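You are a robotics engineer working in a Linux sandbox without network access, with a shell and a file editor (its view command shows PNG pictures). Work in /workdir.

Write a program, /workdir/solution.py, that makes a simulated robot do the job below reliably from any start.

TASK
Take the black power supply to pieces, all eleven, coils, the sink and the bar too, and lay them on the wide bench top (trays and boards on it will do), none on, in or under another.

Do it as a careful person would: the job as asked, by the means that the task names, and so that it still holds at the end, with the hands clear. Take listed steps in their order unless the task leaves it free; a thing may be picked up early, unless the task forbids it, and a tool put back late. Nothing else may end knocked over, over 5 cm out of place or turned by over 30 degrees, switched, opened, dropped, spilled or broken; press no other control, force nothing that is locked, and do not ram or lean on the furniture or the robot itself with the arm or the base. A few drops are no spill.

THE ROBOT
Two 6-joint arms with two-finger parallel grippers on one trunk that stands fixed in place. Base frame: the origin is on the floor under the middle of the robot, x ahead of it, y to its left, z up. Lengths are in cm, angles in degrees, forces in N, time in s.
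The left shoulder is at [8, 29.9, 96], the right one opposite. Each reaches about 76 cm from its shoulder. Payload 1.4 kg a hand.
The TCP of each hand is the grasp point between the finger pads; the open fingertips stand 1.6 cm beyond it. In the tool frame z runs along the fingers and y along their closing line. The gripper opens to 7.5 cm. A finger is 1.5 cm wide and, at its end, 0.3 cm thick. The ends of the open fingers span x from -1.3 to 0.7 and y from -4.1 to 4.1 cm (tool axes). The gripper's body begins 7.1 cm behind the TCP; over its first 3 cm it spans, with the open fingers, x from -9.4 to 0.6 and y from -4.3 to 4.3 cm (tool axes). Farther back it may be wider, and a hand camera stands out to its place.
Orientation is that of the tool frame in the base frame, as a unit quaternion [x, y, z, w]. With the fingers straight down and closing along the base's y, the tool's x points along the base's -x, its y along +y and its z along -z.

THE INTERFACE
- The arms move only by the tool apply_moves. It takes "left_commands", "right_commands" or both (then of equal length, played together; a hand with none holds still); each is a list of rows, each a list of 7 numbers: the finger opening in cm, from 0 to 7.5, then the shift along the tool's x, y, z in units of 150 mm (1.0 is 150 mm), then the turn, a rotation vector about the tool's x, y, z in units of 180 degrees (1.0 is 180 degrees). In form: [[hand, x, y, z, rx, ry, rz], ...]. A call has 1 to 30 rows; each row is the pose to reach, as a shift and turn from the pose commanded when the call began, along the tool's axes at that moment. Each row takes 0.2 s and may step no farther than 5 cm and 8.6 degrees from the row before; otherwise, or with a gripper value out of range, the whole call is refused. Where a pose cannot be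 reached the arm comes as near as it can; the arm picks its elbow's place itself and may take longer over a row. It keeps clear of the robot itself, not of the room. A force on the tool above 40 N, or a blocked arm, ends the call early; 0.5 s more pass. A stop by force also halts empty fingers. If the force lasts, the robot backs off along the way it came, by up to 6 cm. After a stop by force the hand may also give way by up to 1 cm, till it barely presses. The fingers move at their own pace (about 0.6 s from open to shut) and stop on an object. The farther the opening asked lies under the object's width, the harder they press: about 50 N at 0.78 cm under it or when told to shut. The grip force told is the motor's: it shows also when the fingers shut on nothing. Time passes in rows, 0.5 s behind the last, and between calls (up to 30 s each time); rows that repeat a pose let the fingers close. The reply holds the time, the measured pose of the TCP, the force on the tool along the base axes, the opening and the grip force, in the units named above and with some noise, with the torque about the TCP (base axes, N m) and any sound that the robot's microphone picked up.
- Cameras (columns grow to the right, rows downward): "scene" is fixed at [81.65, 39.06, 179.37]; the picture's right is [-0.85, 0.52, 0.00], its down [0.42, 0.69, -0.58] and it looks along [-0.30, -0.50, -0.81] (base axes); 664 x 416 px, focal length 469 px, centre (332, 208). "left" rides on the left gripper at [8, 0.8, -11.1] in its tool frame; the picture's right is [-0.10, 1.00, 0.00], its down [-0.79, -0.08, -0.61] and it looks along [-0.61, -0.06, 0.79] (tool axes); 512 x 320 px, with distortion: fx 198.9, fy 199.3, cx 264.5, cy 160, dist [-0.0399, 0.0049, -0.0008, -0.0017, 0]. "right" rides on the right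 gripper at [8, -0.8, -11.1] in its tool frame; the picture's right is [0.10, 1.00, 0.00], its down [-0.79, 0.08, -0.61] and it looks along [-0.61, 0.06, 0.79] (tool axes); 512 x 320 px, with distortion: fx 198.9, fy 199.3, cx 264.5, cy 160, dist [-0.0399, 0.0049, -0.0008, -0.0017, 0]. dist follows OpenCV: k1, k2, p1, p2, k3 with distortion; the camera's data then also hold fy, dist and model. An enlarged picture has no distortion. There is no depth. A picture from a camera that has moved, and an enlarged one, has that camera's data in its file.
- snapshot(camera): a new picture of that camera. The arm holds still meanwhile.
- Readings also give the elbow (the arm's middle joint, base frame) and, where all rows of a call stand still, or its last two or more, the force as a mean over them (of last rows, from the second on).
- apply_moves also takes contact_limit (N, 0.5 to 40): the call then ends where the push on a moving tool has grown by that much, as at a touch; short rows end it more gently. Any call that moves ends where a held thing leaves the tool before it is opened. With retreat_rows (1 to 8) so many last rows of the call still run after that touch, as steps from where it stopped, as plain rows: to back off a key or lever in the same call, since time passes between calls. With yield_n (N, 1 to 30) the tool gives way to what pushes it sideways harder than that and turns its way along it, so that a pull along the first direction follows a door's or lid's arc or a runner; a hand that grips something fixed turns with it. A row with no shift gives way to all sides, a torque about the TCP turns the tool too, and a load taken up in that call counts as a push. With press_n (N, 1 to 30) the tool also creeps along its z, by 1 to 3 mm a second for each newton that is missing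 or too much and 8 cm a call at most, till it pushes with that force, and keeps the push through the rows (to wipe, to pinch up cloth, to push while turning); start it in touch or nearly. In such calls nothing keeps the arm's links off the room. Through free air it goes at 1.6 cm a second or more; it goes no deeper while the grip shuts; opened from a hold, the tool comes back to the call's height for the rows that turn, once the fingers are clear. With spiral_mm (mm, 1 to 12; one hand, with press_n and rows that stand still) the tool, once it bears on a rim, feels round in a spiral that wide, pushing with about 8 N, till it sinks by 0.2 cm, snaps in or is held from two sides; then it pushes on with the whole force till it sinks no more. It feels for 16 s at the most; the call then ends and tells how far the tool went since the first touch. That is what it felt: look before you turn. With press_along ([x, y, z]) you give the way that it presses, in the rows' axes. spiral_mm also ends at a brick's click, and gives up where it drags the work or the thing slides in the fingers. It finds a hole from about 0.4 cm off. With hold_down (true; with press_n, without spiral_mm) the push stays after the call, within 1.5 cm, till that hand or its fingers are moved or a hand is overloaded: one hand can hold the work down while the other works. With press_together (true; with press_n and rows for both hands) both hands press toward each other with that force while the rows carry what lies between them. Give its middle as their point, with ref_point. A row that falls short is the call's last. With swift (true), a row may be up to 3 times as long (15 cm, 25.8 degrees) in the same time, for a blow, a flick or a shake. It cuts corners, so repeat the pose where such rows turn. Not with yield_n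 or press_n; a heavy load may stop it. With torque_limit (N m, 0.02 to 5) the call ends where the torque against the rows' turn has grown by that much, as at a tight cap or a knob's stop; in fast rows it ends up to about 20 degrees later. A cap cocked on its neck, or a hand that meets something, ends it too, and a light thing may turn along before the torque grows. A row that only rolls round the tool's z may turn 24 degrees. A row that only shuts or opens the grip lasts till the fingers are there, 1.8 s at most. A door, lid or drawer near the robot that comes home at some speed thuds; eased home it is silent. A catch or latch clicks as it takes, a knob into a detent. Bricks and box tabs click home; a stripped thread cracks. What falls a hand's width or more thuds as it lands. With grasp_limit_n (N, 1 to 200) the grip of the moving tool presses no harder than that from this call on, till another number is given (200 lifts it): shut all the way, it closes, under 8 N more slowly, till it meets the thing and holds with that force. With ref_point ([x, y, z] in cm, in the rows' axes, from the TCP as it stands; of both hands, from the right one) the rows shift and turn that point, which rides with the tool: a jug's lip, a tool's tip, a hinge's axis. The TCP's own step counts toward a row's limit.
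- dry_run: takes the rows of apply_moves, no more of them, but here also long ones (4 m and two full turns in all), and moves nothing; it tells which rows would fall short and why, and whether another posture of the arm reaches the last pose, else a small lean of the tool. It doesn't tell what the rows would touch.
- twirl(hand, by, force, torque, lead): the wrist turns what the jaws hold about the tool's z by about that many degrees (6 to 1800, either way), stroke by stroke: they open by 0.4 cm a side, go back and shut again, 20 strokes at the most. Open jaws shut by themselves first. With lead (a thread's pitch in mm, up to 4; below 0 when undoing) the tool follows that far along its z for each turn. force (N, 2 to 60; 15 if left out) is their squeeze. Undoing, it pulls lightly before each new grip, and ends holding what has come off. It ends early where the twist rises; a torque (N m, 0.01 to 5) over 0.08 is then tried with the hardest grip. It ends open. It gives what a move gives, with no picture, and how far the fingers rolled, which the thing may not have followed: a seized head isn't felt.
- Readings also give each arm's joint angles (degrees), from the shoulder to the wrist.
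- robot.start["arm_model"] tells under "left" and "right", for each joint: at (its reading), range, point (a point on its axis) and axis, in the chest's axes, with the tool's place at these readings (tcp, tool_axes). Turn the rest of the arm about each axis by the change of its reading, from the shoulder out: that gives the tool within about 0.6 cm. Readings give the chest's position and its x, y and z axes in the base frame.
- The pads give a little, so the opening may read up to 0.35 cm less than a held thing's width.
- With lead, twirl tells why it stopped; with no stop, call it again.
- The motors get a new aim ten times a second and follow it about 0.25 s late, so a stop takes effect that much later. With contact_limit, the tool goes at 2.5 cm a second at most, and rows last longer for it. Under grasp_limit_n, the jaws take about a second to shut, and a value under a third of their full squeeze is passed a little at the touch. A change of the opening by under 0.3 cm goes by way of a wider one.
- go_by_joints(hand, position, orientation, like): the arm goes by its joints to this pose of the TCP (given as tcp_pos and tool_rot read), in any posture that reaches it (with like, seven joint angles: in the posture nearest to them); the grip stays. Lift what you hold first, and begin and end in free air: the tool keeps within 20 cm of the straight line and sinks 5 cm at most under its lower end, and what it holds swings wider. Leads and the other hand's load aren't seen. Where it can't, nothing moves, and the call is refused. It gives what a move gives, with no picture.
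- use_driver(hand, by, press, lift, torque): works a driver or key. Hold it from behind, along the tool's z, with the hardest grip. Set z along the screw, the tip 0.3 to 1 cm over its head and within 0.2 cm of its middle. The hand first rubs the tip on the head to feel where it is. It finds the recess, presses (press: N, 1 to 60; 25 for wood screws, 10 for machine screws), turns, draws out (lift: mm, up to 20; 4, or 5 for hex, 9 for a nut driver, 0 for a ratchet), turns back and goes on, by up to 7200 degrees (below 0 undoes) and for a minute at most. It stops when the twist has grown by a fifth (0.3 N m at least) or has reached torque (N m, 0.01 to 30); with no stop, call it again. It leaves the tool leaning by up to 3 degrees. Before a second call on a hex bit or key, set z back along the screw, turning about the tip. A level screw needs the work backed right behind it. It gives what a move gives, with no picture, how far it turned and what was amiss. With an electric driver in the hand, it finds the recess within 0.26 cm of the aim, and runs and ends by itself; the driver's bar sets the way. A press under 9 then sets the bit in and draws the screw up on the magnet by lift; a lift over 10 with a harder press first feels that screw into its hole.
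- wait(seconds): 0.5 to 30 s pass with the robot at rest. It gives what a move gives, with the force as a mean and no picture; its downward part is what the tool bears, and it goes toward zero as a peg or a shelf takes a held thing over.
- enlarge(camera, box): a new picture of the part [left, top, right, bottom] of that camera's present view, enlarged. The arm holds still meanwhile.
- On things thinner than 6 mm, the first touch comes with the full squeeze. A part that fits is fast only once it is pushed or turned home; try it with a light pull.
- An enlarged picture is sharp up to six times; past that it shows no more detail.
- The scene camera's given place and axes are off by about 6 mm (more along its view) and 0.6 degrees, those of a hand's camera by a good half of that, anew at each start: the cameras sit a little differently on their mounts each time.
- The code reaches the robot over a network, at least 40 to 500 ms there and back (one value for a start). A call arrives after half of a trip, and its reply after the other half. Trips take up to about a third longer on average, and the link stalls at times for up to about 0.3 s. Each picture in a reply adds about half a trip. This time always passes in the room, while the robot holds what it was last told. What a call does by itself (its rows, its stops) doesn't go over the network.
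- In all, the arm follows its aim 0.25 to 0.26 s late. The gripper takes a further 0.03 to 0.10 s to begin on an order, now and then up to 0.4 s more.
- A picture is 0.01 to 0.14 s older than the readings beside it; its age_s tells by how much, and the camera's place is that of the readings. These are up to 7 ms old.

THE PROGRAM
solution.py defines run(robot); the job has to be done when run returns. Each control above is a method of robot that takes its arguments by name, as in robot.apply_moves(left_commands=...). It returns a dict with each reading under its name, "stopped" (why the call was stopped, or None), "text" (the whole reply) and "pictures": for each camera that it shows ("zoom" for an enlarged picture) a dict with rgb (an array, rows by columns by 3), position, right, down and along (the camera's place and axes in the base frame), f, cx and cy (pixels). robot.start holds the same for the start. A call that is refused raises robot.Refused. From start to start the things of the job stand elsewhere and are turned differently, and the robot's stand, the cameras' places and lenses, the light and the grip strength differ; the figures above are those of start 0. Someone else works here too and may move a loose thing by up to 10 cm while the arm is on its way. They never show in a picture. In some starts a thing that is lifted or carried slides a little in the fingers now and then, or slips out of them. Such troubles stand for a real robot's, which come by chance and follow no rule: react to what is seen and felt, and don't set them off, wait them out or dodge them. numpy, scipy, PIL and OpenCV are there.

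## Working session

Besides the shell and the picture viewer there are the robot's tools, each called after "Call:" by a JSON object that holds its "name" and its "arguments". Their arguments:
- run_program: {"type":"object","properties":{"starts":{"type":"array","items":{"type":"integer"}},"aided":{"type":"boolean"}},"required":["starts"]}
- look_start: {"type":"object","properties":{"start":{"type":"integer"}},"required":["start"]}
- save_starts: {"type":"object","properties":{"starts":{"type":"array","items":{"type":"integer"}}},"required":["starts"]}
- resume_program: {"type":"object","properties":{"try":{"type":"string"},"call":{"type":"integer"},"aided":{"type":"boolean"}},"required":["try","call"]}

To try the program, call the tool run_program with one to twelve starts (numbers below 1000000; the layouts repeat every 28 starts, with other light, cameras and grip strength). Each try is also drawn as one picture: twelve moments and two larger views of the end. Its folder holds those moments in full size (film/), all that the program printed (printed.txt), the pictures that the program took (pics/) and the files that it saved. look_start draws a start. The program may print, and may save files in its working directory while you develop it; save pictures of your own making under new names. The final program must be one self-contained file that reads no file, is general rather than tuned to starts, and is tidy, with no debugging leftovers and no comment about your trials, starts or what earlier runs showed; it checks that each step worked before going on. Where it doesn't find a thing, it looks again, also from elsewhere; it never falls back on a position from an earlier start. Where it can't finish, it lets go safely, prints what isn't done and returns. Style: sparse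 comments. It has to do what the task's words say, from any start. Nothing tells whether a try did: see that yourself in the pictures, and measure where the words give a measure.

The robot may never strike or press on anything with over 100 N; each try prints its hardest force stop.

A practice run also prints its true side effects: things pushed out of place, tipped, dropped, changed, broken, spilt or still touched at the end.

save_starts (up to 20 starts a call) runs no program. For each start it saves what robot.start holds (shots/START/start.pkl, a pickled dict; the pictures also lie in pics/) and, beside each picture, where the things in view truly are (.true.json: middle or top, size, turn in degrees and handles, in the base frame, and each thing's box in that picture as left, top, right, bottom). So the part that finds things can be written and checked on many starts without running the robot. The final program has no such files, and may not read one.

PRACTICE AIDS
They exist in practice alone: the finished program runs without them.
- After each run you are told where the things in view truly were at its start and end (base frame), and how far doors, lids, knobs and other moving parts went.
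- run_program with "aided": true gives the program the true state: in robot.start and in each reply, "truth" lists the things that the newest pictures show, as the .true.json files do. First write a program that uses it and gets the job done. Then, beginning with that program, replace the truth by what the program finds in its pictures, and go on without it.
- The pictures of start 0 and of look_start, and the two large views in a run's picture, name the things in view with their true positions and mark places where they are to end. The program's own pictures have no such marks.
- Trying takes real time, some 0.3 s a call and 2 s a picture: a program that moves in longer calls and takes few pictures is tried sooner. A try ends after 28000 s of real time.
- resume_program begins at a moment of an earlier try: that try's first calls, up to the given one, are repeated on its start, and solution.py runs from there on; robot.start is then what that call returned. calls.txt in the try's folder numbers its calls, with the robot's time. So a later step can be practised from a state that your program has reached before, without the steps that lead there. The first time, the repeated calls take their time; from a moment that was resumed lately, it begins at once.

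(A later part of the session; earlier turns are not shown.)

```bash
cd /workdir && cat src/c_bench.py src/c_search.py
```

```text
class Bench:
    """A map of the bench top: where it is bare, and what has been laid on it."""
    X0, Y0, STEP = 10.0, -80.0, 0.5

    def __init__(self):
        x, y = np.meshgrid(self.X0 + self.STEP * np.arange(170), self.Y0 + self.STEP * np.arange(320))
        self.cells = np.dstack([x, y, np.full_like(x, BENCH_Z)])
        self.bare = np.zeros(x.shape, bool)
        self.seen = np.zeros(x.shape, bool)
        self.top = np.zeros(x.shape, bool)
        self.edge = None
        self.laid = {}

    def index(self, points):
        return np.round((points[..., :2] - [self.X0, self.Y0]) / self.STEP).astype(np.int32)

    def at(self, grid, points):
        i = np.clip(self.index(points), 0, np.array(grid.shape[::-1]) - 1)
        return grid[i[..., 1], i[..., 0]]

    def cover(self, points):
        mask = np.zeros(self.bare.shape, np.uint8)
        return cv2.fillConvexPoly(mask, cv2.convexHull(self.index(points)), 1) > 0

    def distance(self, mask):
        return cv2.distanceTransform((~mask).astype(np.uint8), cv2.DIST_L2, 5) * self.STEP

    def add_view(self, cam, known):
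        """Takes in a whole picture of a hand camera, but for its fingers and the known things, the supply first."""
        rgb = cv2.GaussianBlur(cam.pic["rgb"].astype(np.float32), (0, 0), 1.2)
        flat, shown = cam.flatten(rgb, BENCH_Z, self.X0, self.Y0, *self.bare.shape[::-1], self.STEP)
        u = cam.project(self.cells)
        shown &= (u[..., 1] < 118) | (np.abs(u[..., 0] - 266) > 75 + 1.1 * (u[..., 1] - 118))
        shown &= norm(self.cells - cam.c) < 1.65 * (cam.c[2] - BENCH_Z)
        for points in known:
            shown &= self.distance(self.cover(np.vstack([points, cam.hit(cam.project(points), BENCH_Z)]))) > 1.5
        light = flat.mean(2)
        usual = np.median(flat[shown & (light >= np.percentile(light[shown], 85))], 0)
        share = flat / usual
        bare = shown & (share.mean(2) > 0.68) & (np.ptp(share, axis=2) < 0.16 * share.mean(2))
        bare = (np.where(shown, bare, self.bare) & (self.cells[..., 0] > (self.edge or 0) - 1)).astype(np.uint8)
        count, labels = cv2.connectedComponents(cv2.morphologyEx(bare, cv2.MORPH_OPEN, np.ones((5, 5))))
        beside = (self.distance(self.cover(known[0])) < 10) & (self.cells[..., 0] > known[0][:, 0].mean() - 3)
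        bench = np.bincount(labels[self.bare | beside], minlength=count) > 60
        bench[0] = False
        self.bare[shown] = bench[labels[shown]]
        self.seen |= shown
        if not self.bare.any():
            raise Trouble("no bare bench is in sight")
        self.top = self.cover(self.cells[self.bare])
        rows = np.nonzero(self.bare.any(1))[0]
        first = self.bare[rows].argmax(1)
        shows = self.seen[rows, first - 1] & self.seen[rows, first - 3] & (first < self.top[rows].argmax(1) + 3)
        if self.edge is None and shows.sum() > 25:
            self.edge = np.median(self.cells[0, first[shows], 0])

    def clutter(self, supply):
        """Cells that are not known to be bare bench, or that lie beside a laid piece."""
        other = ~self.bare & (self.distance(self.cover(supply)) > 5)
        for box in self.laid.values():
            other |= self.distance(self.cover(box)) < 1.2
        return other

    def room(self, known):
        """How far each cell lies from other things, and from the rim that is left empty."""
        inner = cv2.erode(self.top.astype(np.uint8), np.ones((27, 9))) > 0
        bare = self.bare | (self.distance(self.cover(known[0])) <= 2)
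        taken = ~(bare & inner) | (self.cells[..., 0] > self.edge + 32)
        for points in known:
            taken |= self.cover(points)
        return self.distance(taken)

    def heights(self, known):
        height = np.where(self.top & ~self.bare | (self.cells[..., 0] > self.edge + 32), BENCH_Z + 10, 0)
        for points in known:
            height = np.where(self.distance(self.cover(points)) <= 1.5, 0, height)
        for points in known:
            height = np.maximum(height, self.cover(points) * (points[:, 2].max() + 1))
        return cv2.dilate(height.astype(np.float32), np.ones((5, 5)))


# Colours against the bench's, as logarithms: lightness, red over green, yellow over blue.
BLACK, GREY, BROWN = (-1.35, 0, -0.07), (-0.7, 0, -0.02), (-0.8, 0.08, 0.1)
BEIGE, YELLOW, RUST = (-0.4, 0.05, 0.18), (-0.5, 0.08, 0.72), (-1.0, 0.4, 0.85)
MUSTARD, BRASS = (-0.7, 0.12, 0.45), [(-0.6, 0.26, 1.0), (-1.5, 0.3, 0.9), (-0.2, 0.12, 0.6)]
SHADE = [(-0.25, 0.01, 0.04), (-0.6, 0.03, 0.09)]
TONE_STEP, TONE_BINS = np.array([0.2, 0.03, 0.05]), (16, 32, 32)


def likeness(tone, colours):
    total = 0
    for colour in colours:
        spread = np.array([0.33, 0.035, 0.05]) + np.abs(colour) * [0, 0.2, 0.1]
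        total += np.exp(-0.5 * (((tone - colour) / spread) ** 2).sum(-1)) * (TONE_STEP / spread).prod() / 15.7
    return total / len(colours)


class Body:
    """A piece as coloured boxes, given at its seat in the supply, with points on its faces and edges."""

    def __init__(self, boxes, *colours):
        self.seat = corners(bounds(boxes)).mean(0)
        self.parts = [corners(b) - self.seat for b in boxes]
        self.hull = corners(bounds(boxes)) - self.seat
        self.colours = colours + colours[-1:] * (len(boxes) - len(colours))
        self.size = box_axes(self.hull)[1]
        spacing = np.sqrt(self.size @ np.roll(self.size, 1) / 60)
        skin, rims, axes = [], [], np.eye(3)
        for part, box in enumerate(self.parts):
            size, middle = box_axes(box)[1], box.mean(0)
            n = np.maximum(np.round(size / spacing), 1).astype(int)
            cells = lattice(*[(-half, half, m) for half, m in zip(size * (n - 1) / n / 2, n)])
            for k, s in itertools.product(range(3), (-1, 1)):
                i, j = (k + 1) % 3, (k + 2) % 3
                for p in middle + np.unique(cells * (1 - axes[k]), axis=0) + s * axes[k] * size / 2:
                    if box_distance(p + 0.03 * s * axes[k], self.parts) > 0:
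                        skin.append((p, s * axes[k] * (size / n)[[i, j]].prod(), part))
                for t, a in itertools.product((-1, 1), np.unique(cells[:, k])):
                    p = middle + a * axes[k] + (s * axes[i] + t * axes[j]) * size / 2
                    rims.append((p, axes[k] * size / n, s * axes[i], t * axes[j]))
        self.skin, self.normals, self.part = map(np.array, zip(*skin))
        self.rim, self.along, *self.sides = np.swapaxes(rims, 0, 1)

    def parts_in(self, box):
        return [part @ box_axes(box)[0] + box.mean(0) for part in self.parts]


BODIES = {name: Body([(x - 0.58, x + 0.58, y - 0.58, y + 0.58, 8.5, 10)], BRASS) for name, (x, y) in SCREWS.items()}
BODIES.update({
    "hood": Body([(-7.5, 7.5, -7, 7, 8.3, 8.4), (-7.5, -7.4, -7, 7, 0.3, 8.3), (7.4, 7.5, -7, 7, 0.3, 8.3),
                  (-1.6, 1.6, -0.12, 0.12, 8.4, 10.6)], [BLACK]),
    "fan": Body(PIECES["fan"], [BLACK]),
    "bar": Body(PIECES["bar"], [BROWN]),
    "sink": Body(PIECES["sink"], [GREY, GREY, BLACK]),
    "coils": Body(PIECES["coils"][:1], [BEIGE, YELLOW, YELLOW, RUST]),
    "second coil": Body(PIECES["coils"][1:], [BEIGE, YELLOW, YELLOW, RUST]),
    "core": Body(PIECES["core"], [BROWN]),
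    "board": Body(PIECES["board"] + [(x - 0.8, x + 0.8, y - 0.8, y + 0.8, 1, 4.4) for x, y in CAPS],
                  [MUSTARD], [BLACK, YELLOW], [YELLOW], [BLACK]),
})


def log_colours(cam):
    return np.log(cv2.resize(cam.pic["rgb"].astype(np.float32), None, fx=0.5, fy=0.5, interpolation=cv2.INTER_AREA) + 12)


def cast(cam, boxes):
    """For the picture at half its size: the rays, their depth, and which box each meets (-1: the bench)."""
    rays = cam.ray(np.dstack(np.indices(np.array(cam.pic["rgb"].shape[:2]) // 2)[::-1]) * 2 + 0.5)
    depth = (BENCH_Z - cam.c[2]) / np.minimum(rays[..., 2], -0.01)
    shown = np.full(depth.shape, -1)
    for i, box in enumerate(boxes):
        axes, size = box_axes(box)
        d, c = rays @ axes.T + 1e-9, axes @ (box.mean(0) - cam.c)
        near, far = (c / d - np.abs(size / 2 / d)).max(2), (c / d + np.abs(size / 2 / d)).min(2)
        hit = (0 < near) & (near < far) & (near < depth)
        depth[hit], shown[hit] = near[hit], i
    return rays, depth, shown


def change(cam, boxes, past):
    """How much each pixel on the boxes differs from earlier pictures from that side (inf: not known), and its box."""
    rays, depth, shown = cast(cam, boxes)
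    points, now = cam.c + rays * depth[..., None], log_colours(cam)
    light = now.mean(2)
    noise = 0.01 + 0.25 * (cv2.blur(light ** 2, (5, 5)) - cv2.blur(light, (5, 5)) ** 2)
    least = np.full(depth.shape, np.inf)
    alike = [(old, then) for old, then in past if unit(old.c - then[0].mean(0)) @ unit(cam.c - then[0].mean(0)) > 0.93]
    for old, then in alike[:-3][:1] + alike[-3:]:
        u = (old.project(points) / 2 - 0.25).astype(np.float32)
        farthest = cv2.remap(cv2.dilate(cast(old, then)[1], np.ones((3, 3))), u, None, cv2.INTER_NEAREST)
        known = (shown >= 0) & ((points - old.c) @ old.R[2] < farthest + 0.3)
        if known.sum() > 500:
            image = log_colours(old)
            now_as_then = now + np.median((cv2.remap(image, u, None, cv2.INTER_LINEAR) - now)[known], 0)
            for shift in lattice((-1.5, 1.5, 7), (-1.5, 1.5, 7)).astype(np.float32):
                d = cv2.remap(image, u + shift, None, cv2.INTER_LINEAR) - now_as_then
                miss = cv2.blur(d.mean(2) ** 2 + 2 * (d[..., 0] - d[..., 2]) ** 2, (5, 5))
                least = np.where(known, np.minimum(least, miss / noise), least)
    return np.sqrt(np.abs(least)), shown


class View:
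    """A picture weighed pixel by pixel: does it look more like the body than like the known thing it should show?"""

    def __init__(self, cam, body, solids, bench):
        self.cam, self.body, self.edges = cam, body, edge_maps(cam.pic, 1)
        rgb, (rays, self.depth, shown) = log_colours(cam), cast(cam, solids)
        bare, clutter, fingers = -1, -2, -3
        shown[(shown == bare) & bench.at(bench.clutter(solids[0]), cam.c + rays * self.depth[..., None])] = clutter
        across, down = np.moveaxis(rays @ cam.R[:2].T, 2, 0)
        shown[(down > -0.05) & (np.abs(np.abs(across) - 0.28 - 0.5 * down) < 0.08 + 0.5 * down)] = fingers
        self.depth[shown == fingers] = 0
        white = np.percentile(rgb[shown == bare if np.sum(shown == bare) > 300 else shown > fingers], 65, 0)
        tone = (rgb - white) @ [[1 / 3, 1, 0.5], [1 / 3, -1, 0.5], [1 / 3, 0, -1]]
        bins = np.ravel_multi_index((tone / TONE_STEP + [12, 10, 7]).astype(int).T, TONE_BINS, mode="clip").T
        usual = 0.8 * likeness(tone, SHADE) * (shown == bare)
        for label in np.unique(shown):
            counts = np.bincount(bins[shown == label], minlength=np.prod(TONE_BINS)).reshape(TONE_BINS)
            near = cv2.dilate((shown == label).astype(np.uint8), np.ones((5, 5)))
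            usual = np.maximum(usual, near * gaussian_filter(counts / counts.sum(), 1.0).ravel()[bins])
        odds = [np.log((likeness(tone, colours) + 1e-4) / (usual + 1e-4)) for colours in body.colours]
        self.odds = np.clip(np.array(odds) + 0.7, -1.2, np.where(shown == clutter, 0, 2))

    def compare(self, fixed, seat, past):
        """What looks as it did earlier is not the body, unless it is the body in its seat."""
        differs, box = change(self.cam, fixed + seat, past)
        self.differs = differs  # DEV
        same, other = np.clip(2 * (1.1 - differs), 0, 1), np.isfinite(differs) * np.clip(differs - 1.1, 0, 1)
        self.odds += np.where(box >= len(fixed), same * (1.5 - self.odds),
                              same * (-1.2 - self.odds) + other * (2 - self.odds) / 2)
        self.edges *= cv2.resize(cv2.erode(same * (box < len(fixed)), np.ones((3, 3))), None, fx=2, fy=2) < 0.5

    def lookup(self, points):
        """Rows, columns, whether the points show, and the points in the camera's axes."""
        v = (points - self.cam.c) @ self.cam.R.T
        u = self.cam.f * v[..., :2] / np.maximum(v[..., 2:], 0.5) + self.cam.centre + 0.5
        inside = self.cam.inside(u, 1)
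        column, row = np.moveaxis((u * inside[..., None]).astype(np.int32), -1, 0)
        return row, column, inside & (v[..., 2] < self.depth[row // 2, column // 2] + 0.5), v

    def score(self, R, t, edges=True):
        body, eye = self.body, mv(tr(R), self.cam.c - t)
        row, column, shows, _ = self.lookup(body.skin @ tr(R) + t[:, None])
        facing = np.maximum(eye @ body.normals.T - (body.skin * body.normals).sum(1), 0) / norm(eye)[:, None]
        total = (np.where(shows, self.odds[body.part, row // 2, column // 2], -0.3) * facing).sum(1)
        total /= norm(body.normals).sum() / 4
        if edges:
            row, column, shows, v = self.lookup(body.rim @ tr(R) + t[:, None])
            d = body.along @ tr(self.cam.R @ R)
            d = d[..., :2] - v[..., :2] * d[..., 2:] / v[..., 2:]
            direction = np.round(np.arctan2(d[..., 1], d[..., 0]) / np.pi * 8 + 4).astype(int) % 8
            shows &= np.not_equal(*[eye @ side.T > (body.rim * side).sum(1) for side in body.sides])
            total += ((self.edges[direction, row, column] - 0.15) * shows * norm(d)).sum(1) / norm(body.along).sum() * 2.5
        return total


def search(views, solids, centre, reach, twins=False):
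    """The body's likeliest resting pose near the centre: its score and its box. With twins, it leaves room for another."""
    rng, body = np.random.default_rng(0), views[0].body
    span = reach + np.ceil(body.size.max() / 2)
    grid = lattice(*[(-span, span, int(4 * span) + 1)] * 2, (0, 20, 41)) + [*centre[:2], BENCH_Z]
    field = box_distance(grid, solids)
    gaps = field.reshape(int(4 * span) + 1, -1, 41).swapaxes(0, 1)

    def score(R, t, edges=True):
        # t holds the place, then a small shift for the error of each view.
        seen = [view.score(R, t[:, 0] + t[:, k], edges) - 0.4 * norm(t[:, k]) ** 2 for k, view in enumerate(views, 1)]
        points = np.vstack([body.skin, *body.parts]) @ tr(R) + t[:, :1]
        i = np.clip(np.round((points - grid[0]) * 2).astype(int), 0, np.array(gaps.shape) - 1)
        gap = np.minimum(gaps[i[..., 0], i[..., 1], i[..., 2]], points[..., 2] - BENCH_Z).min(1)
        tilt = np.arccos(np.minimum(np.abs(R[:, 2]).max(1), 1))
        return np.mean(seen, 0) - 0.5 * np.maximum(np.abs(gap) - 0.3, 0) - 0.4 * np.minimum(tilt, 0.25)

    def together(R, t, scores):
        inner = lattice(*[(-0.375 * s, 0.375 * s, 4) for s in body.size]) @ tr(R[:, 0]) + t[:, 0, :1] - t[:, 1, :1]
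        overlap = np.clip((body.size / 2 - np.abs(inner @ R[:, 1])).min(2) + 0.2, 0, 0.5).mean(1)
        return scores.max(1) + np.maximum(scores.min(1) - 8 * overlap, 0.2)

    def climb(R, t, merit, count, rounds, stride):
        best = merit(R, t)
        order = np.argsort(-best)[:count]
        R, t, best = R[order], t[order], best[order]
        spread = np.c_[[0.3 + body.size.max() / 8] + [0.5 * (stride < 0.5)] * len(views)]
        for _ in range(rounds):
            scale = stride * rng.random(R.shape[:-2] + (1,))
            S = from_rv((rng.normal(0, 30, R.shape[:-1]) * scale).reshape(-1, 3)).reshape(R.shape) @ R
            s = t + rng.normal(0, 1, t.shape) * scale[..., None] * spread
            new = merit(S, s)
            better = new > best
            R[better], t[better], best[better] = S[better], s[better], new[better]
        return R, t

    support = np.minimum(field, grid[:, 2] - BENCH_Z)
    places = grid[(support > 0.2) & (support < body.size.max() / 2 + 0.5) & (norm((grid - centre)[:, :2]) < reach)]
    votes = 0
    for view in views:
        row, column, shows, _ = view.lookup(places)
        blur = int(np.median(body.size) * view.cam.f / norm(view.cam.c - centre) / 3) + 1
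        votes += np.where(shows, cv2.blur(view.odds.max(0), (blur, blur))[row // 2, column // 2], -0.3)
    chance = np.exp(votes / (0.25 + body.size.max() / 8))
    t = np.zeros((2400, len(views) + 1, 3))
    t[:, 0] = rng.choice(places, len(t), p=chance / chance.sum())
    R = Rotation.random(len(t), rng).as_matrix()
    R[::2] = rz(rng.uniform(0, 360, len(t) // 2)) @ rng.choice(Rotation.create_group("O").as_matrix(), len(t) // 2)
    R[::4] = rz(rng.uniform(0, 360, len(t) // 4))
    for stage in ((2400, 2, 1), (600, 8, 0.7)):
        R, t = climb(R, t, lambda R, t: score(R, t, False), *stage)
    if twins:
        pairs = rng.integers(len(R), size=(40000, 2))
        pairs = pairs[np.argsort(-together(R[pairs], t[pairs], score(R, t)[pairs]))[:150]]
        R, t = R[pairs], t[pairs]
    for stage in ((200, 24, 0.45), (60, 60, 0.25), (16, 100, 0.1)):
        R, t = climb(R, t, (lambda R, t: together(R, t, np.c_[score(R[:, 0], t[:, 0]), score(R[:, 1], t[:, 1])]))
                     if twins else score, *stage)
    R, t = (R[0], t[0]) if twins else (R, t)
    best = score(R, t)
    return best.max(), body.hull @ R[best.argmax()].T + t[best.argmax(), 0]


def search_hood(cams, centre):
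    """Finds the hood by its labels, however it is tilted: a score and its box."""
    rng, top, found = np.random.default_rng(0), HOOD_TOP * UP, []
    for cam, tilt in itertools.product(cams, lattice((-28, 28, 3), (-28, 28, 3), (0, 0, 1))):
        image, T = brightness(cam.pic), from_rv(tilt)
        start = cam.into(T, np.r_[centre[:2], BENCH_Z + 3 * tilt.any()] + top - T @ top)
        best = match_hood(start, image, 14, range(0, 360, 10), 0.4)
        for _ in range(120):
            T = from_rv(rng.normal(0, (5, 5, 2)))
            new = match_hood(best[1].into(T, top - T @ top + rng.normal(0, 0.8) * UP), image, 1.5, [0], 0.2)
            best = max(best, new, key=lambda match: match[0])
        seen, fits, _ = fit_hood(best[1], image, np.diag([4, 4, 4, 10, 10, 10]) ** 2)
        found.append((fits.mean(), (corners(HOOD) - seen.c) @ seen.R.T @ cam.R + cam.c))
    return max(found, key=lambda f: f[0])
```

```bash
cd /workdir && sed -n 1,400p src/d_job.py
```

```text
STEPS = ["far screw", "near screw", "hood", "fan", "bar", "sink", "coils", "second coil", "core", "board"]
# The finger pads' place in the supply's frame, the hand's turn against it, its leans, its opening, the piece's width.
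GRIPS = {
    "fan": ((-3.1, -5.5, 6.3), 0, (15, 20), 4.2, 2.4),
    "bar": ((4.3, -3.6, 6.3), 90, (20, 24), 5.2, 3.8),
    "sink": ((4.2, 2.0, 4.8), 90, (20, 24, 28, 32, 36), 2.5, 1.15),
    "coils": ((4.3, -3.5, 3.8), 90, (20, 24), 6.0, 4.7),
    "core": ((4.3, -3.6, 3.8), 90, (20, 24), 5.2, 3.7),
    "board": ((0, 2.0, 3.1), 90, (22, 26, 30), 4.8, 3.3),
}
# Ways up that clear the tabs of the chassis.
WAYS_OUT = {"coils": [(0, 0.2, 4.3), (0, 0.7, 5.3)], "board": [(0, -1, 4.5)]}
# Where the right hand holds the supply down, from which ways, and how hard.
ON_BOARD = ((5.8, 2, 1.0), (177, 170, 163), 15)
ON_FLOOR = ((4.3, -3.55, 0.2), (154, 160), 22)
HOLDER_ROOM = (0, 22, -16, 9, 0, 1)
TAB = (0, 0, 10.0)
WALL = (2.5, -6.9, 7.7)
CARRY_Z = BENCH_Z + 10.8
SCREW_HOLDS = 850
FOUND = 0.45
# Swing and tilt of the three views that a place is searched from.
SIDES = ((-65, 33), (50, 28), (10, 10))


def carried_points(p, R, load, width):
    """Points of the load and of the lower part of the hand, from the TCP."""
    axes, size = box_axes(load)
    body = load[0] + lattice(*[(0, s, 2 if abs(a[2]) > 0.7 else 7) for a, s in zip(axes, size)]) @ axes
    tool = np.vstack([hand_points(w, 1.5) for w in (width / 2, width + 1.6)]) @ R.T
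    return body - p, np.unique(tool[tool[:, 2] < 11], axis=0)


class Job:
    def __init__(self, robot):
        self.belief = Filter()
        self.left, self.right = (Arm(robot, name, self.belief) for name in ("left", "right"))
        self.left.other, self.right.other = self.right, self.left
        self.bench = Bench()
        self.turned = dict.fromkeys(SCREWS, 0)
        self.work_pose = self.gap = self.holding = None
        self.loose, self.missing = set(), []
        self.astray, self.past = {}, []

    @property
    def todo(self):
        return [name for name in STEPS if name not in self.bench.laid and name not in self.missing]

    @property
    def seated(self):
        names = [name for name in self.todo if name not in self.astray]
        return [name for name in names if name != "second coil" or "coils" in names]

    @property
    def closed(self):
        return "hood" in self.todo

    def world(self, points):
        R, t = self.belief.supply
        return np.asarray(points, float) @ R.T + t

    def grip_pose(self, point, turn, lean, roll=0, part=PAD):
        R = hand(self.belief.x[44] + turn, lean, roll)
        return self.world(point) - R @ part, R

    def known(self):
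        return [self.world(corners(HOOD if self.closed else SHELL)), *self.bench.laid.values()]

    def seat(self, name):
        return self.world(BODIES[name].hull + BODIES[name].seat)

    def fixed(self):
        parts = [part for name in self.seated for part in BODIES[name].parts_in(self.seat(name))]
        return [self.world(corners(box)) for box in CHASSIS] + parts

    def solids(self):
        return self.fixed() + list(self.bench.laid.values())

    # Looking

    def measure_hand(self, arm):
        for x, y in ((38, 40), (42, 33), (34, 46), (42, 48), (32, 36)):
            arm.travel([x, y * arm.sign, 93], hand(0, 4), 7.5)
            tip = measure_tips(arm, arm.enlarge([160, 80, 384, 220]))
            if tip is not None:
                arm.tip_seen = tip
                return
        raise Trouble("the fingertips cannot be made out")

    def sight(self, arm, reach=4, turn=8):
        """Finds the supply in a new picture and corrects the filter; False where it isn't seen."""
        belief = self.belief
        pic = arm.photo(self.world(corners(SHELL)), 6 + 5 * reach).pic
        cam, image = belief.predict(arm, pic)[0], brightness(pic)
        turns = np.arange(-turn, turn + 1, 4 if turn < 20 else 6)
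        spread = np.diag([1.5, 1.5, 1.5, 4, 4, 4]) ** 2
        if self.closed:
            score, matched = match_hood(cam, image, reach, turns, 0.15 if reach < 8 else 0.3)
            model, tries = HOOD_EDGES, [fit_hood(c, image, spread) for c in (matched, cam)]
        else:
            shape = open_supply([name for name in PIECES if name in self.seated])
            score, matched = match_shape(cam, shape, reach, turns, 0.4 if reach < 8 else 0.7)
            model = shape.edges(matched.c)
            tries = [fit_edges(c, image, model, spread, (10, 6, 3, 2, 2)) for c in (matched, cam)]
        seen, fits, info = max(tries, key=lambda fit: fit[1].sum())
        noise = np.linalg.inv(info + 1e-3 * np.eye(6))
        share = fits.sum() / max(seen.inside(seen.project(model[0])).sum(), 150)
        note('sight', arm.name[0], 'score %.2f share %.2f surprise %.1f' % (score, share, belief.surprise(arm, seen, noise)), seen.c - belief.predict(arm, pic)[0].c); keep(arm, pic, 'sight', seen=(seen.R, seen.c), todo=list(self.todo))  # DEV
        if share < 0.3 or score < 0.28 and share < 0.6:
            return False
        if belief.surprise(arm, seen, noise) > 25:
            belief.loosen_supply(8, 30)
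            if belief.surprise(arm, seen, noise) > 60:
                return False
        belief.update(arm, seen, noise)
        if not self.closed and not self.astray:
            self.past.append((seen, [corners(box) for box in shape.boxes + shape.screens]))
        return True

    def view(self, cam, name, others):
        view, (R, t) = View(cam, BODIES[name], self.solids() + others, self.bench), self.belief.supply
        past = [(old.into(R.T, -t @ R), [self.world(box) for box in then]) for old, then in self.past]
        view.compare(self.fixed(), BODIES[name].parts_in(self.seat(name)), past)
        return view

    def find_supply(self, arm):
        guess = self.belief.x[42:].copy()
        for x, y in ((0, 0), (0, 15), (0, -15), (10, 0), (-10, 0)):
            self.belief.x[42:44] = guess[:2] + [x, y]
            self.belief.loosen_supply(10, 40)
            arm.travel(*arm.viewpoint(self.world(6 * UP), 38), 7.5)
            if self.sight(arm, 24 if self.closed else 15, 180 if self.closed else 48):
                return
        self.belief.x[42:] = guess
        raise Trouble("the supply is not to be seen")

    def look(self, arm, swing=0):
        for _ in range(2):
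            arm.travel(*arm.viewpoint(self.world(5 * UP), 27, swing), 7.5)
            if self.sight(arm):
                return
            self.find_supply(arm)
        raise Trouble("the supply cannot be made out")

    def memorize(self, sides):
        """Pictures of the supply, to tell later where a piece has fallen in it."""
        for side in sides:
            self.left.travel(*self.left.viewpoint(self.world(3 * UP), 36, *side), 7.5)
            self.sight(self.left)

    def survey(self, arm, y, x=None, swing=0):
        x = self.bench.edge + 15 if x is None else max(x, 32)
        arm.travel(*arm.viewpoint(np.array([x, y, BENCH_Z]), 43, swing), 7.5)
        pic = arm.enlarge([0, 0, 512, 320])
        self.bench.add_view(Camera(pic, *arm.camera_pose(pic)), self.known())
        keep(arm, pic, 'survey', known=self.known(), bare=self.bench.bare.copy())  # DEV

    def prepare(self):
        for arm in (self.right, self.left):
            self.measure_hand(arm)
        self.belief.x[42:] = 46, 10, -90
        self.find_supply(self.left)
        for swing in (-40, 0, 40):
            self.look(self.left, swing)
        x, y = self.belief.x[42:44]
        for back, swing in ((4, 0), (10, 50), (18, -50), (26, 50)):
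            if self.bench.edge is None:
                self.survey(self.left, y + 18, x - back, swing)
        if self.bench.edge is None:
            raise Trouble("the bench's edge is not to be seen")
        x = max(self.bench.edge + 10.3, 42)
        y = max(30 - np.sqrt(max(50.3 ** 2 - (x - 6) ** 2, 200)), 2)
        self.survey(self.left, y - 5, x)
        clutter = self.bench.distance(self.bench.seen & ~self.bench.bare & (self.bench.cells[..., 0] > x - 6))
        spots = np.array([(x, y + k) for k in (0, 3, -3, 6, 9, 12)])
        room = self.bench.at(clutter, spots)
        spot = spots[np.argmax(room >= min(8, room.max()))]
        self.work_pose = np.r_[spot, max(self.left.bearing(spot) - 80, -100)]
        cells = self.bench.cells[self.bench.bare & (self.bench.cells[..., 0] > self.bench.edge + 3.5)]
        area = np.sum((cells[:, 1] > spot[1] + 10) & (norm(cells[:, :2] - [6, 30]) < 56)) * Bench.STEP ** 2
        self.gap = np.interp(area, (450, 750), (1.8, 2.8))
        note('area', area, self.gap)  # DEV
        note('edge', self.bench.edge, 'work', self.work_pose, room)  # DEV

    # Handling

    def park(self, arm):
        arm.travel([28, 38 * arm.sign, 100], hand(0, 5))

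    def hover(self, arm, grip, opening):
        """Brings the hand over a grip on the supply, and looks once more from there."""
        p, R = self.grip_pose(*grip)
        p = p + (FREE_AIR - lowest(p, R)) * UP
        arm.travel(p, arm.leaned(p, R), opening)
        before = self.grip_pose(*grip)[0]
        if not self.sight(arm, 3) or norm(self.grip_pose(*grip)[0] - before) > 2:
            raise Trouble("the supply has moved")
        return self.grip_pose(*grip)

    def descend(self, arm, p, R, up=UP):
        arm.move([(p + 3 * up, R)], step=2)
        arm.settle(p + 3 * up, R)
        arm.approach(p, R, step=1, hold=1, contact_limit=15)
        if norm(arm.pose()[0] - p) > 1.1 or arm.settle(p, R) > 0.8:
            note('short by', self.belief.supply[0].T @ (arm.pose()[0] - p), to_rv(arm.pose()[1] @ R.T), arm.get('ft_force'), arm.get('joint angles'), arm.other.get('joint angles')); keep(arm, arm.enlarge([0, 0, 512, 320]), 'short')  # DEV
            raise Trouble("something is in the hand's way")

    def close_on(self, arm, width, slack=0.45):
        arm.grip(0)
        if abs(arm.width - width) > slack:
            raise Trouble("the grip missed")

    def check_hold(self, arm, width, stop):
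        if arm.width < max(width - 0.5, 0.1) or "left the tool" in (stop or ""):
            raise Trouble("it slipped")

    def let_go(self, arm):
        arm.grip(arm.width + 1.6)
        arm.load = None
        arm.rise()

    def choose_grip(self, arms, tip, turns, leans, ways):
        """The most upright grip that can be taken along every way (a turn and a shift)."""
        best = (-np.inf,)
        for rank, arm in enumerate(arms):
            for turn in turns:
                for lean in leans:
                    p, R = self.grip_pose(tip, turn, lean)
                    margin = arm.margin(np.array([p + by for _, by in ways]), np.array([rz(a) @ R for a, _ in ways]))
                    merit = min(margin.min(), 12) - lean / 20 - 4 * rank
                    if margin.min() > 0 and merit > best[0]:
                        best = merit, arm, (tip, turn, lean)
        if len(best) == 1:
            raise Trouble("the supply is out of reach")
        return best[1:]

    def arrange(self):
        """Slides the supply to where both arms can work on it."""
        for _ in range(4):
            self.look(self.left)
            miss = self.work_pose - self.belief.x[42:]
            miss[2] = wrap(miss[2])
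            if norm(miss[:2]) < 2.2 and abs(miss[2]) < 7:
                return
            tip = TAB if self.closed else WALL
            lever = self.world(tip) - self.world(np.zeros(3))
            ways = [(t * miss[2], np.r_[t * miss[:2], 0] + rz(t * miss[2]) @ lever - lever)
                    for t in np.linspace(0, 1, 6)]
            above = [(a, by + 3.5 * UP) for a, by in (ways[0], ways[-1])]
            arm, grip = self.choose_grip([self.left, self.right], tip, range(0, 360, 90 if self.closed else 180),
                                         range(0 if self.closed else 20, 61, 10), ways + above)
            note('slide', arm.name, grip, miss)  # DEV
            if arm is self.right:
                self.park(self.left)
                self.look(arm)
            width = 3.15 if grip[1] % 180 else 0.25
            p, R = self.hover(arm, grip, width + 2)
            self.descend(arm, p, R)
            self.close_on(arm, width)
            relief = (8 if self.closed else 2) * UP
            way = [braced(p + by, rz(a) @ R, arm.sign, relief) for a, by in ways]
            arm.move([(*way[0], 0.6), *way[1:], (p + ways[-1][1], rz(miss[2]) @ R, 0.6)], step=1.2, turn=5, hold=2)
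            there, turned = arm.pose()
            angle = to_rv(turned @ R.T)[2]
            self.belief.x[42:] += np.r_[(there - p + lever - rz(angle) @ lever)[:2], angle]
            self.belief.loosen_supply(2, 6)
            self.let_go(arm)
            if arm is self.right:
                self.park(arm)
        raise Trouble("the supply will not slide")

    def hold_down(self, where):
        self.park(self.left)
        arm, (tip, turns, force) = self.right, where
        self.look(arm, 25)
        turn = max(turns, key=lambda a: min(arm.margin(*self.grip_pose(tip, a, 55, 90, TIP)), 8))
        p, R = self.grip_pose(tip, turn, 55, 90, TIP)
        back = rz(self.belief.x[44] + turn) @ [-5, 0, 3]
        arm.travel(p + back + (FREE_AIR - lowest(p + back, R)) * UP, R, 0)
        arm.move([(p + back, R)], step=2)
        self.holding = "near"
        if not self.sight(arm, 3) or norm(self.grip_pose(tip, turn, 55, 90, TIP)[0] - p) > 2:
            raise Trouble("the supply has moved")
        p, R = self.grip_pose(tip, turn, 55, 90, TIP)
        arm.move([(p + 1.4 * UP, R)], step=1.5)
        arm.settle(p + 1.4 * UP, R, 0.15, 3)
        arm.shift(-1.7 * UP, step=0.5, hold=1)
        touch = arm.pose()[0]
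        for most_give in (6.2, 5):
            way = [braced(touch - 0.5 * UP, R, arm.sign, -push * UP, most_give) for push in (7, force)]
            stop = arm.move(way, step=0.7, hold=2)
            if not stop:
                break
        note('held', self.belief.supply[0].T @ (touch - p), self.belief.supply[0].T @ (arm.pose()[0] - p), arm.get('ft_force'))  # DEV
        if stop or norm(arm.pose()[0] - p) > 1.3:
            raise Trouble("the supply is not held down")
        self.holding = where

    def release(self):
        if self.holding:
            arm, self.holding = self.right, None
            p, R = arm.pose()
            back = -6 * R[:, 2] * [1, 1, 0] + 3 * UP
            arm.move([(p + 1.2 * UP, R, 1.0), (p + back, R)], step=1.5)
            self.park(arm)

    def rank_spots(self, arm, p, R, load, width, known, gap, near=False):
        """Turns and places that would set the load (its corners, gripped at p, R) on bare bench, the best first."""
        room, heights = self.bench.room(known), self.bench.heights(self.known())
        body, tool = carried_points(p, R, load, width)
        spots = self.bench.cells[::2, ::2][room[::2, ::2] > 1]
        spots = spots[norm(spots[:, :2] - [6, 30 * arm.sign]) < 68]
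        if self.holding or "board" in self.todo[1:]:
            spots = spots[(spots[:, 1] - self.work_pose[1]) * arm.sign > (6 if arm is self.left else 30)]
        options = []
        for turn, tilt in lattice((-150, 150, 31), (0, 12, 2 if gap < 2.3 else 1)):
            T = rz(turn) @ from_rv(-tilt * R[:, 1])
            outline = body @ T.T
            gaps = self.bench.at(room, spots[:, None] + outline).min(1)
            at, gaps = spots[gaps > 1.2] - outline[:, 2].min() * UP, gaps[gaps > 1.2]
            points = at[:, None] + tool @ T.T
            clear = (points[..., 2] > np.maximum(self.bench.at(heights, points), BENCH_Z)).all(1)
            at, gaps = at[clear], gaps[clear]
            if len(at):
                margins = arm.margin(at + 2 * UP, np.tile(T @ R, (len(at), 1, 1)))
                aside = norm((at[:, None] + outline)[..., :2] - [self.bench.edge, self.work_pose[1]])
                packing = -aside.max(1) if near else np.minimum(aside.min(1), 50)
                twist = np.abs(turn - arm.bearing(at) + arm.bearing(p))
                merit = (3 * np.minimum(gaps, gap) + 0.25 * packing + 0.05 * np.minimum(margins, 12)
                         - twist / 120 - tilt / 50)
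                options += [(m, T, spot) for m, spot in zip(merit[margins > 2], at[margins > 2])]
        return [o[1:] for o in sorted(options, key=lambda o: -o[0])]

    def kept_free(self):
        """A place for the board, the last and the largest piece from inside."""
        if "board" in self.todo[1:]:
            tip, turn, leans, _, width = GRIPS["board"]
            (p, R), load = self.grip_pose(tip, turn, leans[0]), self.seat("board")
            for T, spot in self.rank_spots(self.left, p, R, load, width, self.known(), 2.4, True)[:1]:
                return [spot + (load - p) @ T.T]
        return []

    def carry_way(self, arm, points, spot, S):
        """Poses from where the hand is to above the spot, as low as the things on the way allow."""
        (start, now), heights = arm.pose(), self.bench.heights(self.known())
        rest, t = to_rv(S @ now.T)[2], np.linspace(0, 1, 25)
        ps, Rs = start + t[:, None] * (spot - start) * [1, 1, 0], rz((t - 1) * rest) @ S
        at = ps[:, None] + points @ tr(Rs)
        floor = np.maximum(self.bench.at(heights, at) + 1.5, BENCH_Z + 3)
        room = np.minimum.accumulate((at[..., 2] - floor).min(1)[::-1])[::-1]
        ps[:, 2] -= np.maximum(np.r_[0, 0, 0, room[:-3]], 0)
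        return [(q, arm.leaned(q, T)) for q, T in zip(ps[3::3], Rs[3::3])]

    def choose_spot(self, arm, p, R, load):
        gap = 4 if arm.load == "hood" else self.gap
        pair = arm.load == "coils" and not self.astray
        kept = self.kept_free() if arm is self.left and arm.load != "board" else []
        for turn, spared in ((levelling(load), kept), (levelling(load), []), (np.eye(3), [])):
            S, box = turn @ R, p + (load - p) @ turn.T
            points = np.vstack(carried_points(p, S, box, arm.width)) @ S
            spots = self.rank_spots(arm, p, S, box, arm.width, self.known() + spared, gap, arm.load == "board")
            for T, spot in spots[:600:6]:
                way = self.carry_way(arm, points, spot, T @ S)
                if min(arm.margin(*pose) for pose in way) > 0 and (
                        not pair or self.plan_parting(upright(spot + (box - p) @ T.T), 0.4)):
                    return way, spot, T @ S
        raise Trouble("there is no room on the bench")

    def lift(self, arm, p, R, load, way, step=0.9):
        """Takes the load along these shifts and on up, above the supply's walls."""
        width, top = arm.width, p + way[-1] * [1, 1, 0] + (CARRY_Z - load[:, 2].min()) * UP
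        way = [(p + by, R) for by in way if arm.aim()[0][2] < p[2] + by[2] < top[2]]
        self.check_hold(arm, width, arm.move(way + [(top, arm.leaned(top, R))], step=step))

    def lay(self, arm, p, R, load):
        """Carries what was gripped at p, R to a free spot and sets it down."""
        name, width = arm.load, arm.width
        for attempt in range(3):
            height = arm.aim()[0][2]
            way, spot, S = self.choose_spot(arm, p, R, load)
            note('lay', name, spot, 'turn', to_rv(S @ R.T))  # DEV
            sag = np.clip(arm.lag(), 0, 3) * UP
            way = [(q + sag, T) for q, T in way + [(spot + 2.5 * UP, S)]]
            self.check_hold(arm, width, arm.move(way, step=2.5))
            self.check_hold(arm, width, arm.approach(spot - 0.3 * UP, S, step=0.6, hold=1))
            there, S = arm.pose()
            box = there + (load - p) @ R @ S.T
            note('down', there - spot, arm.get('ft_force'), arm.width)  # DEV
            if there[2] - spot[2] < 2.2 + attempt:
                self.astray.pop(name, None)
                self.bench.laid[name] = upright(box)
                self.let_go(arm)
                return
            self.bench.laid[f"in the way of the {name} {attempt}"] = box
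            top = there + (height - there[2]) * UP
            arm.move([(there + 3 * UP, S), (top, arm.leaned(top, S))], step=1.5)
        raise Trouble("it cannot be set down")
```

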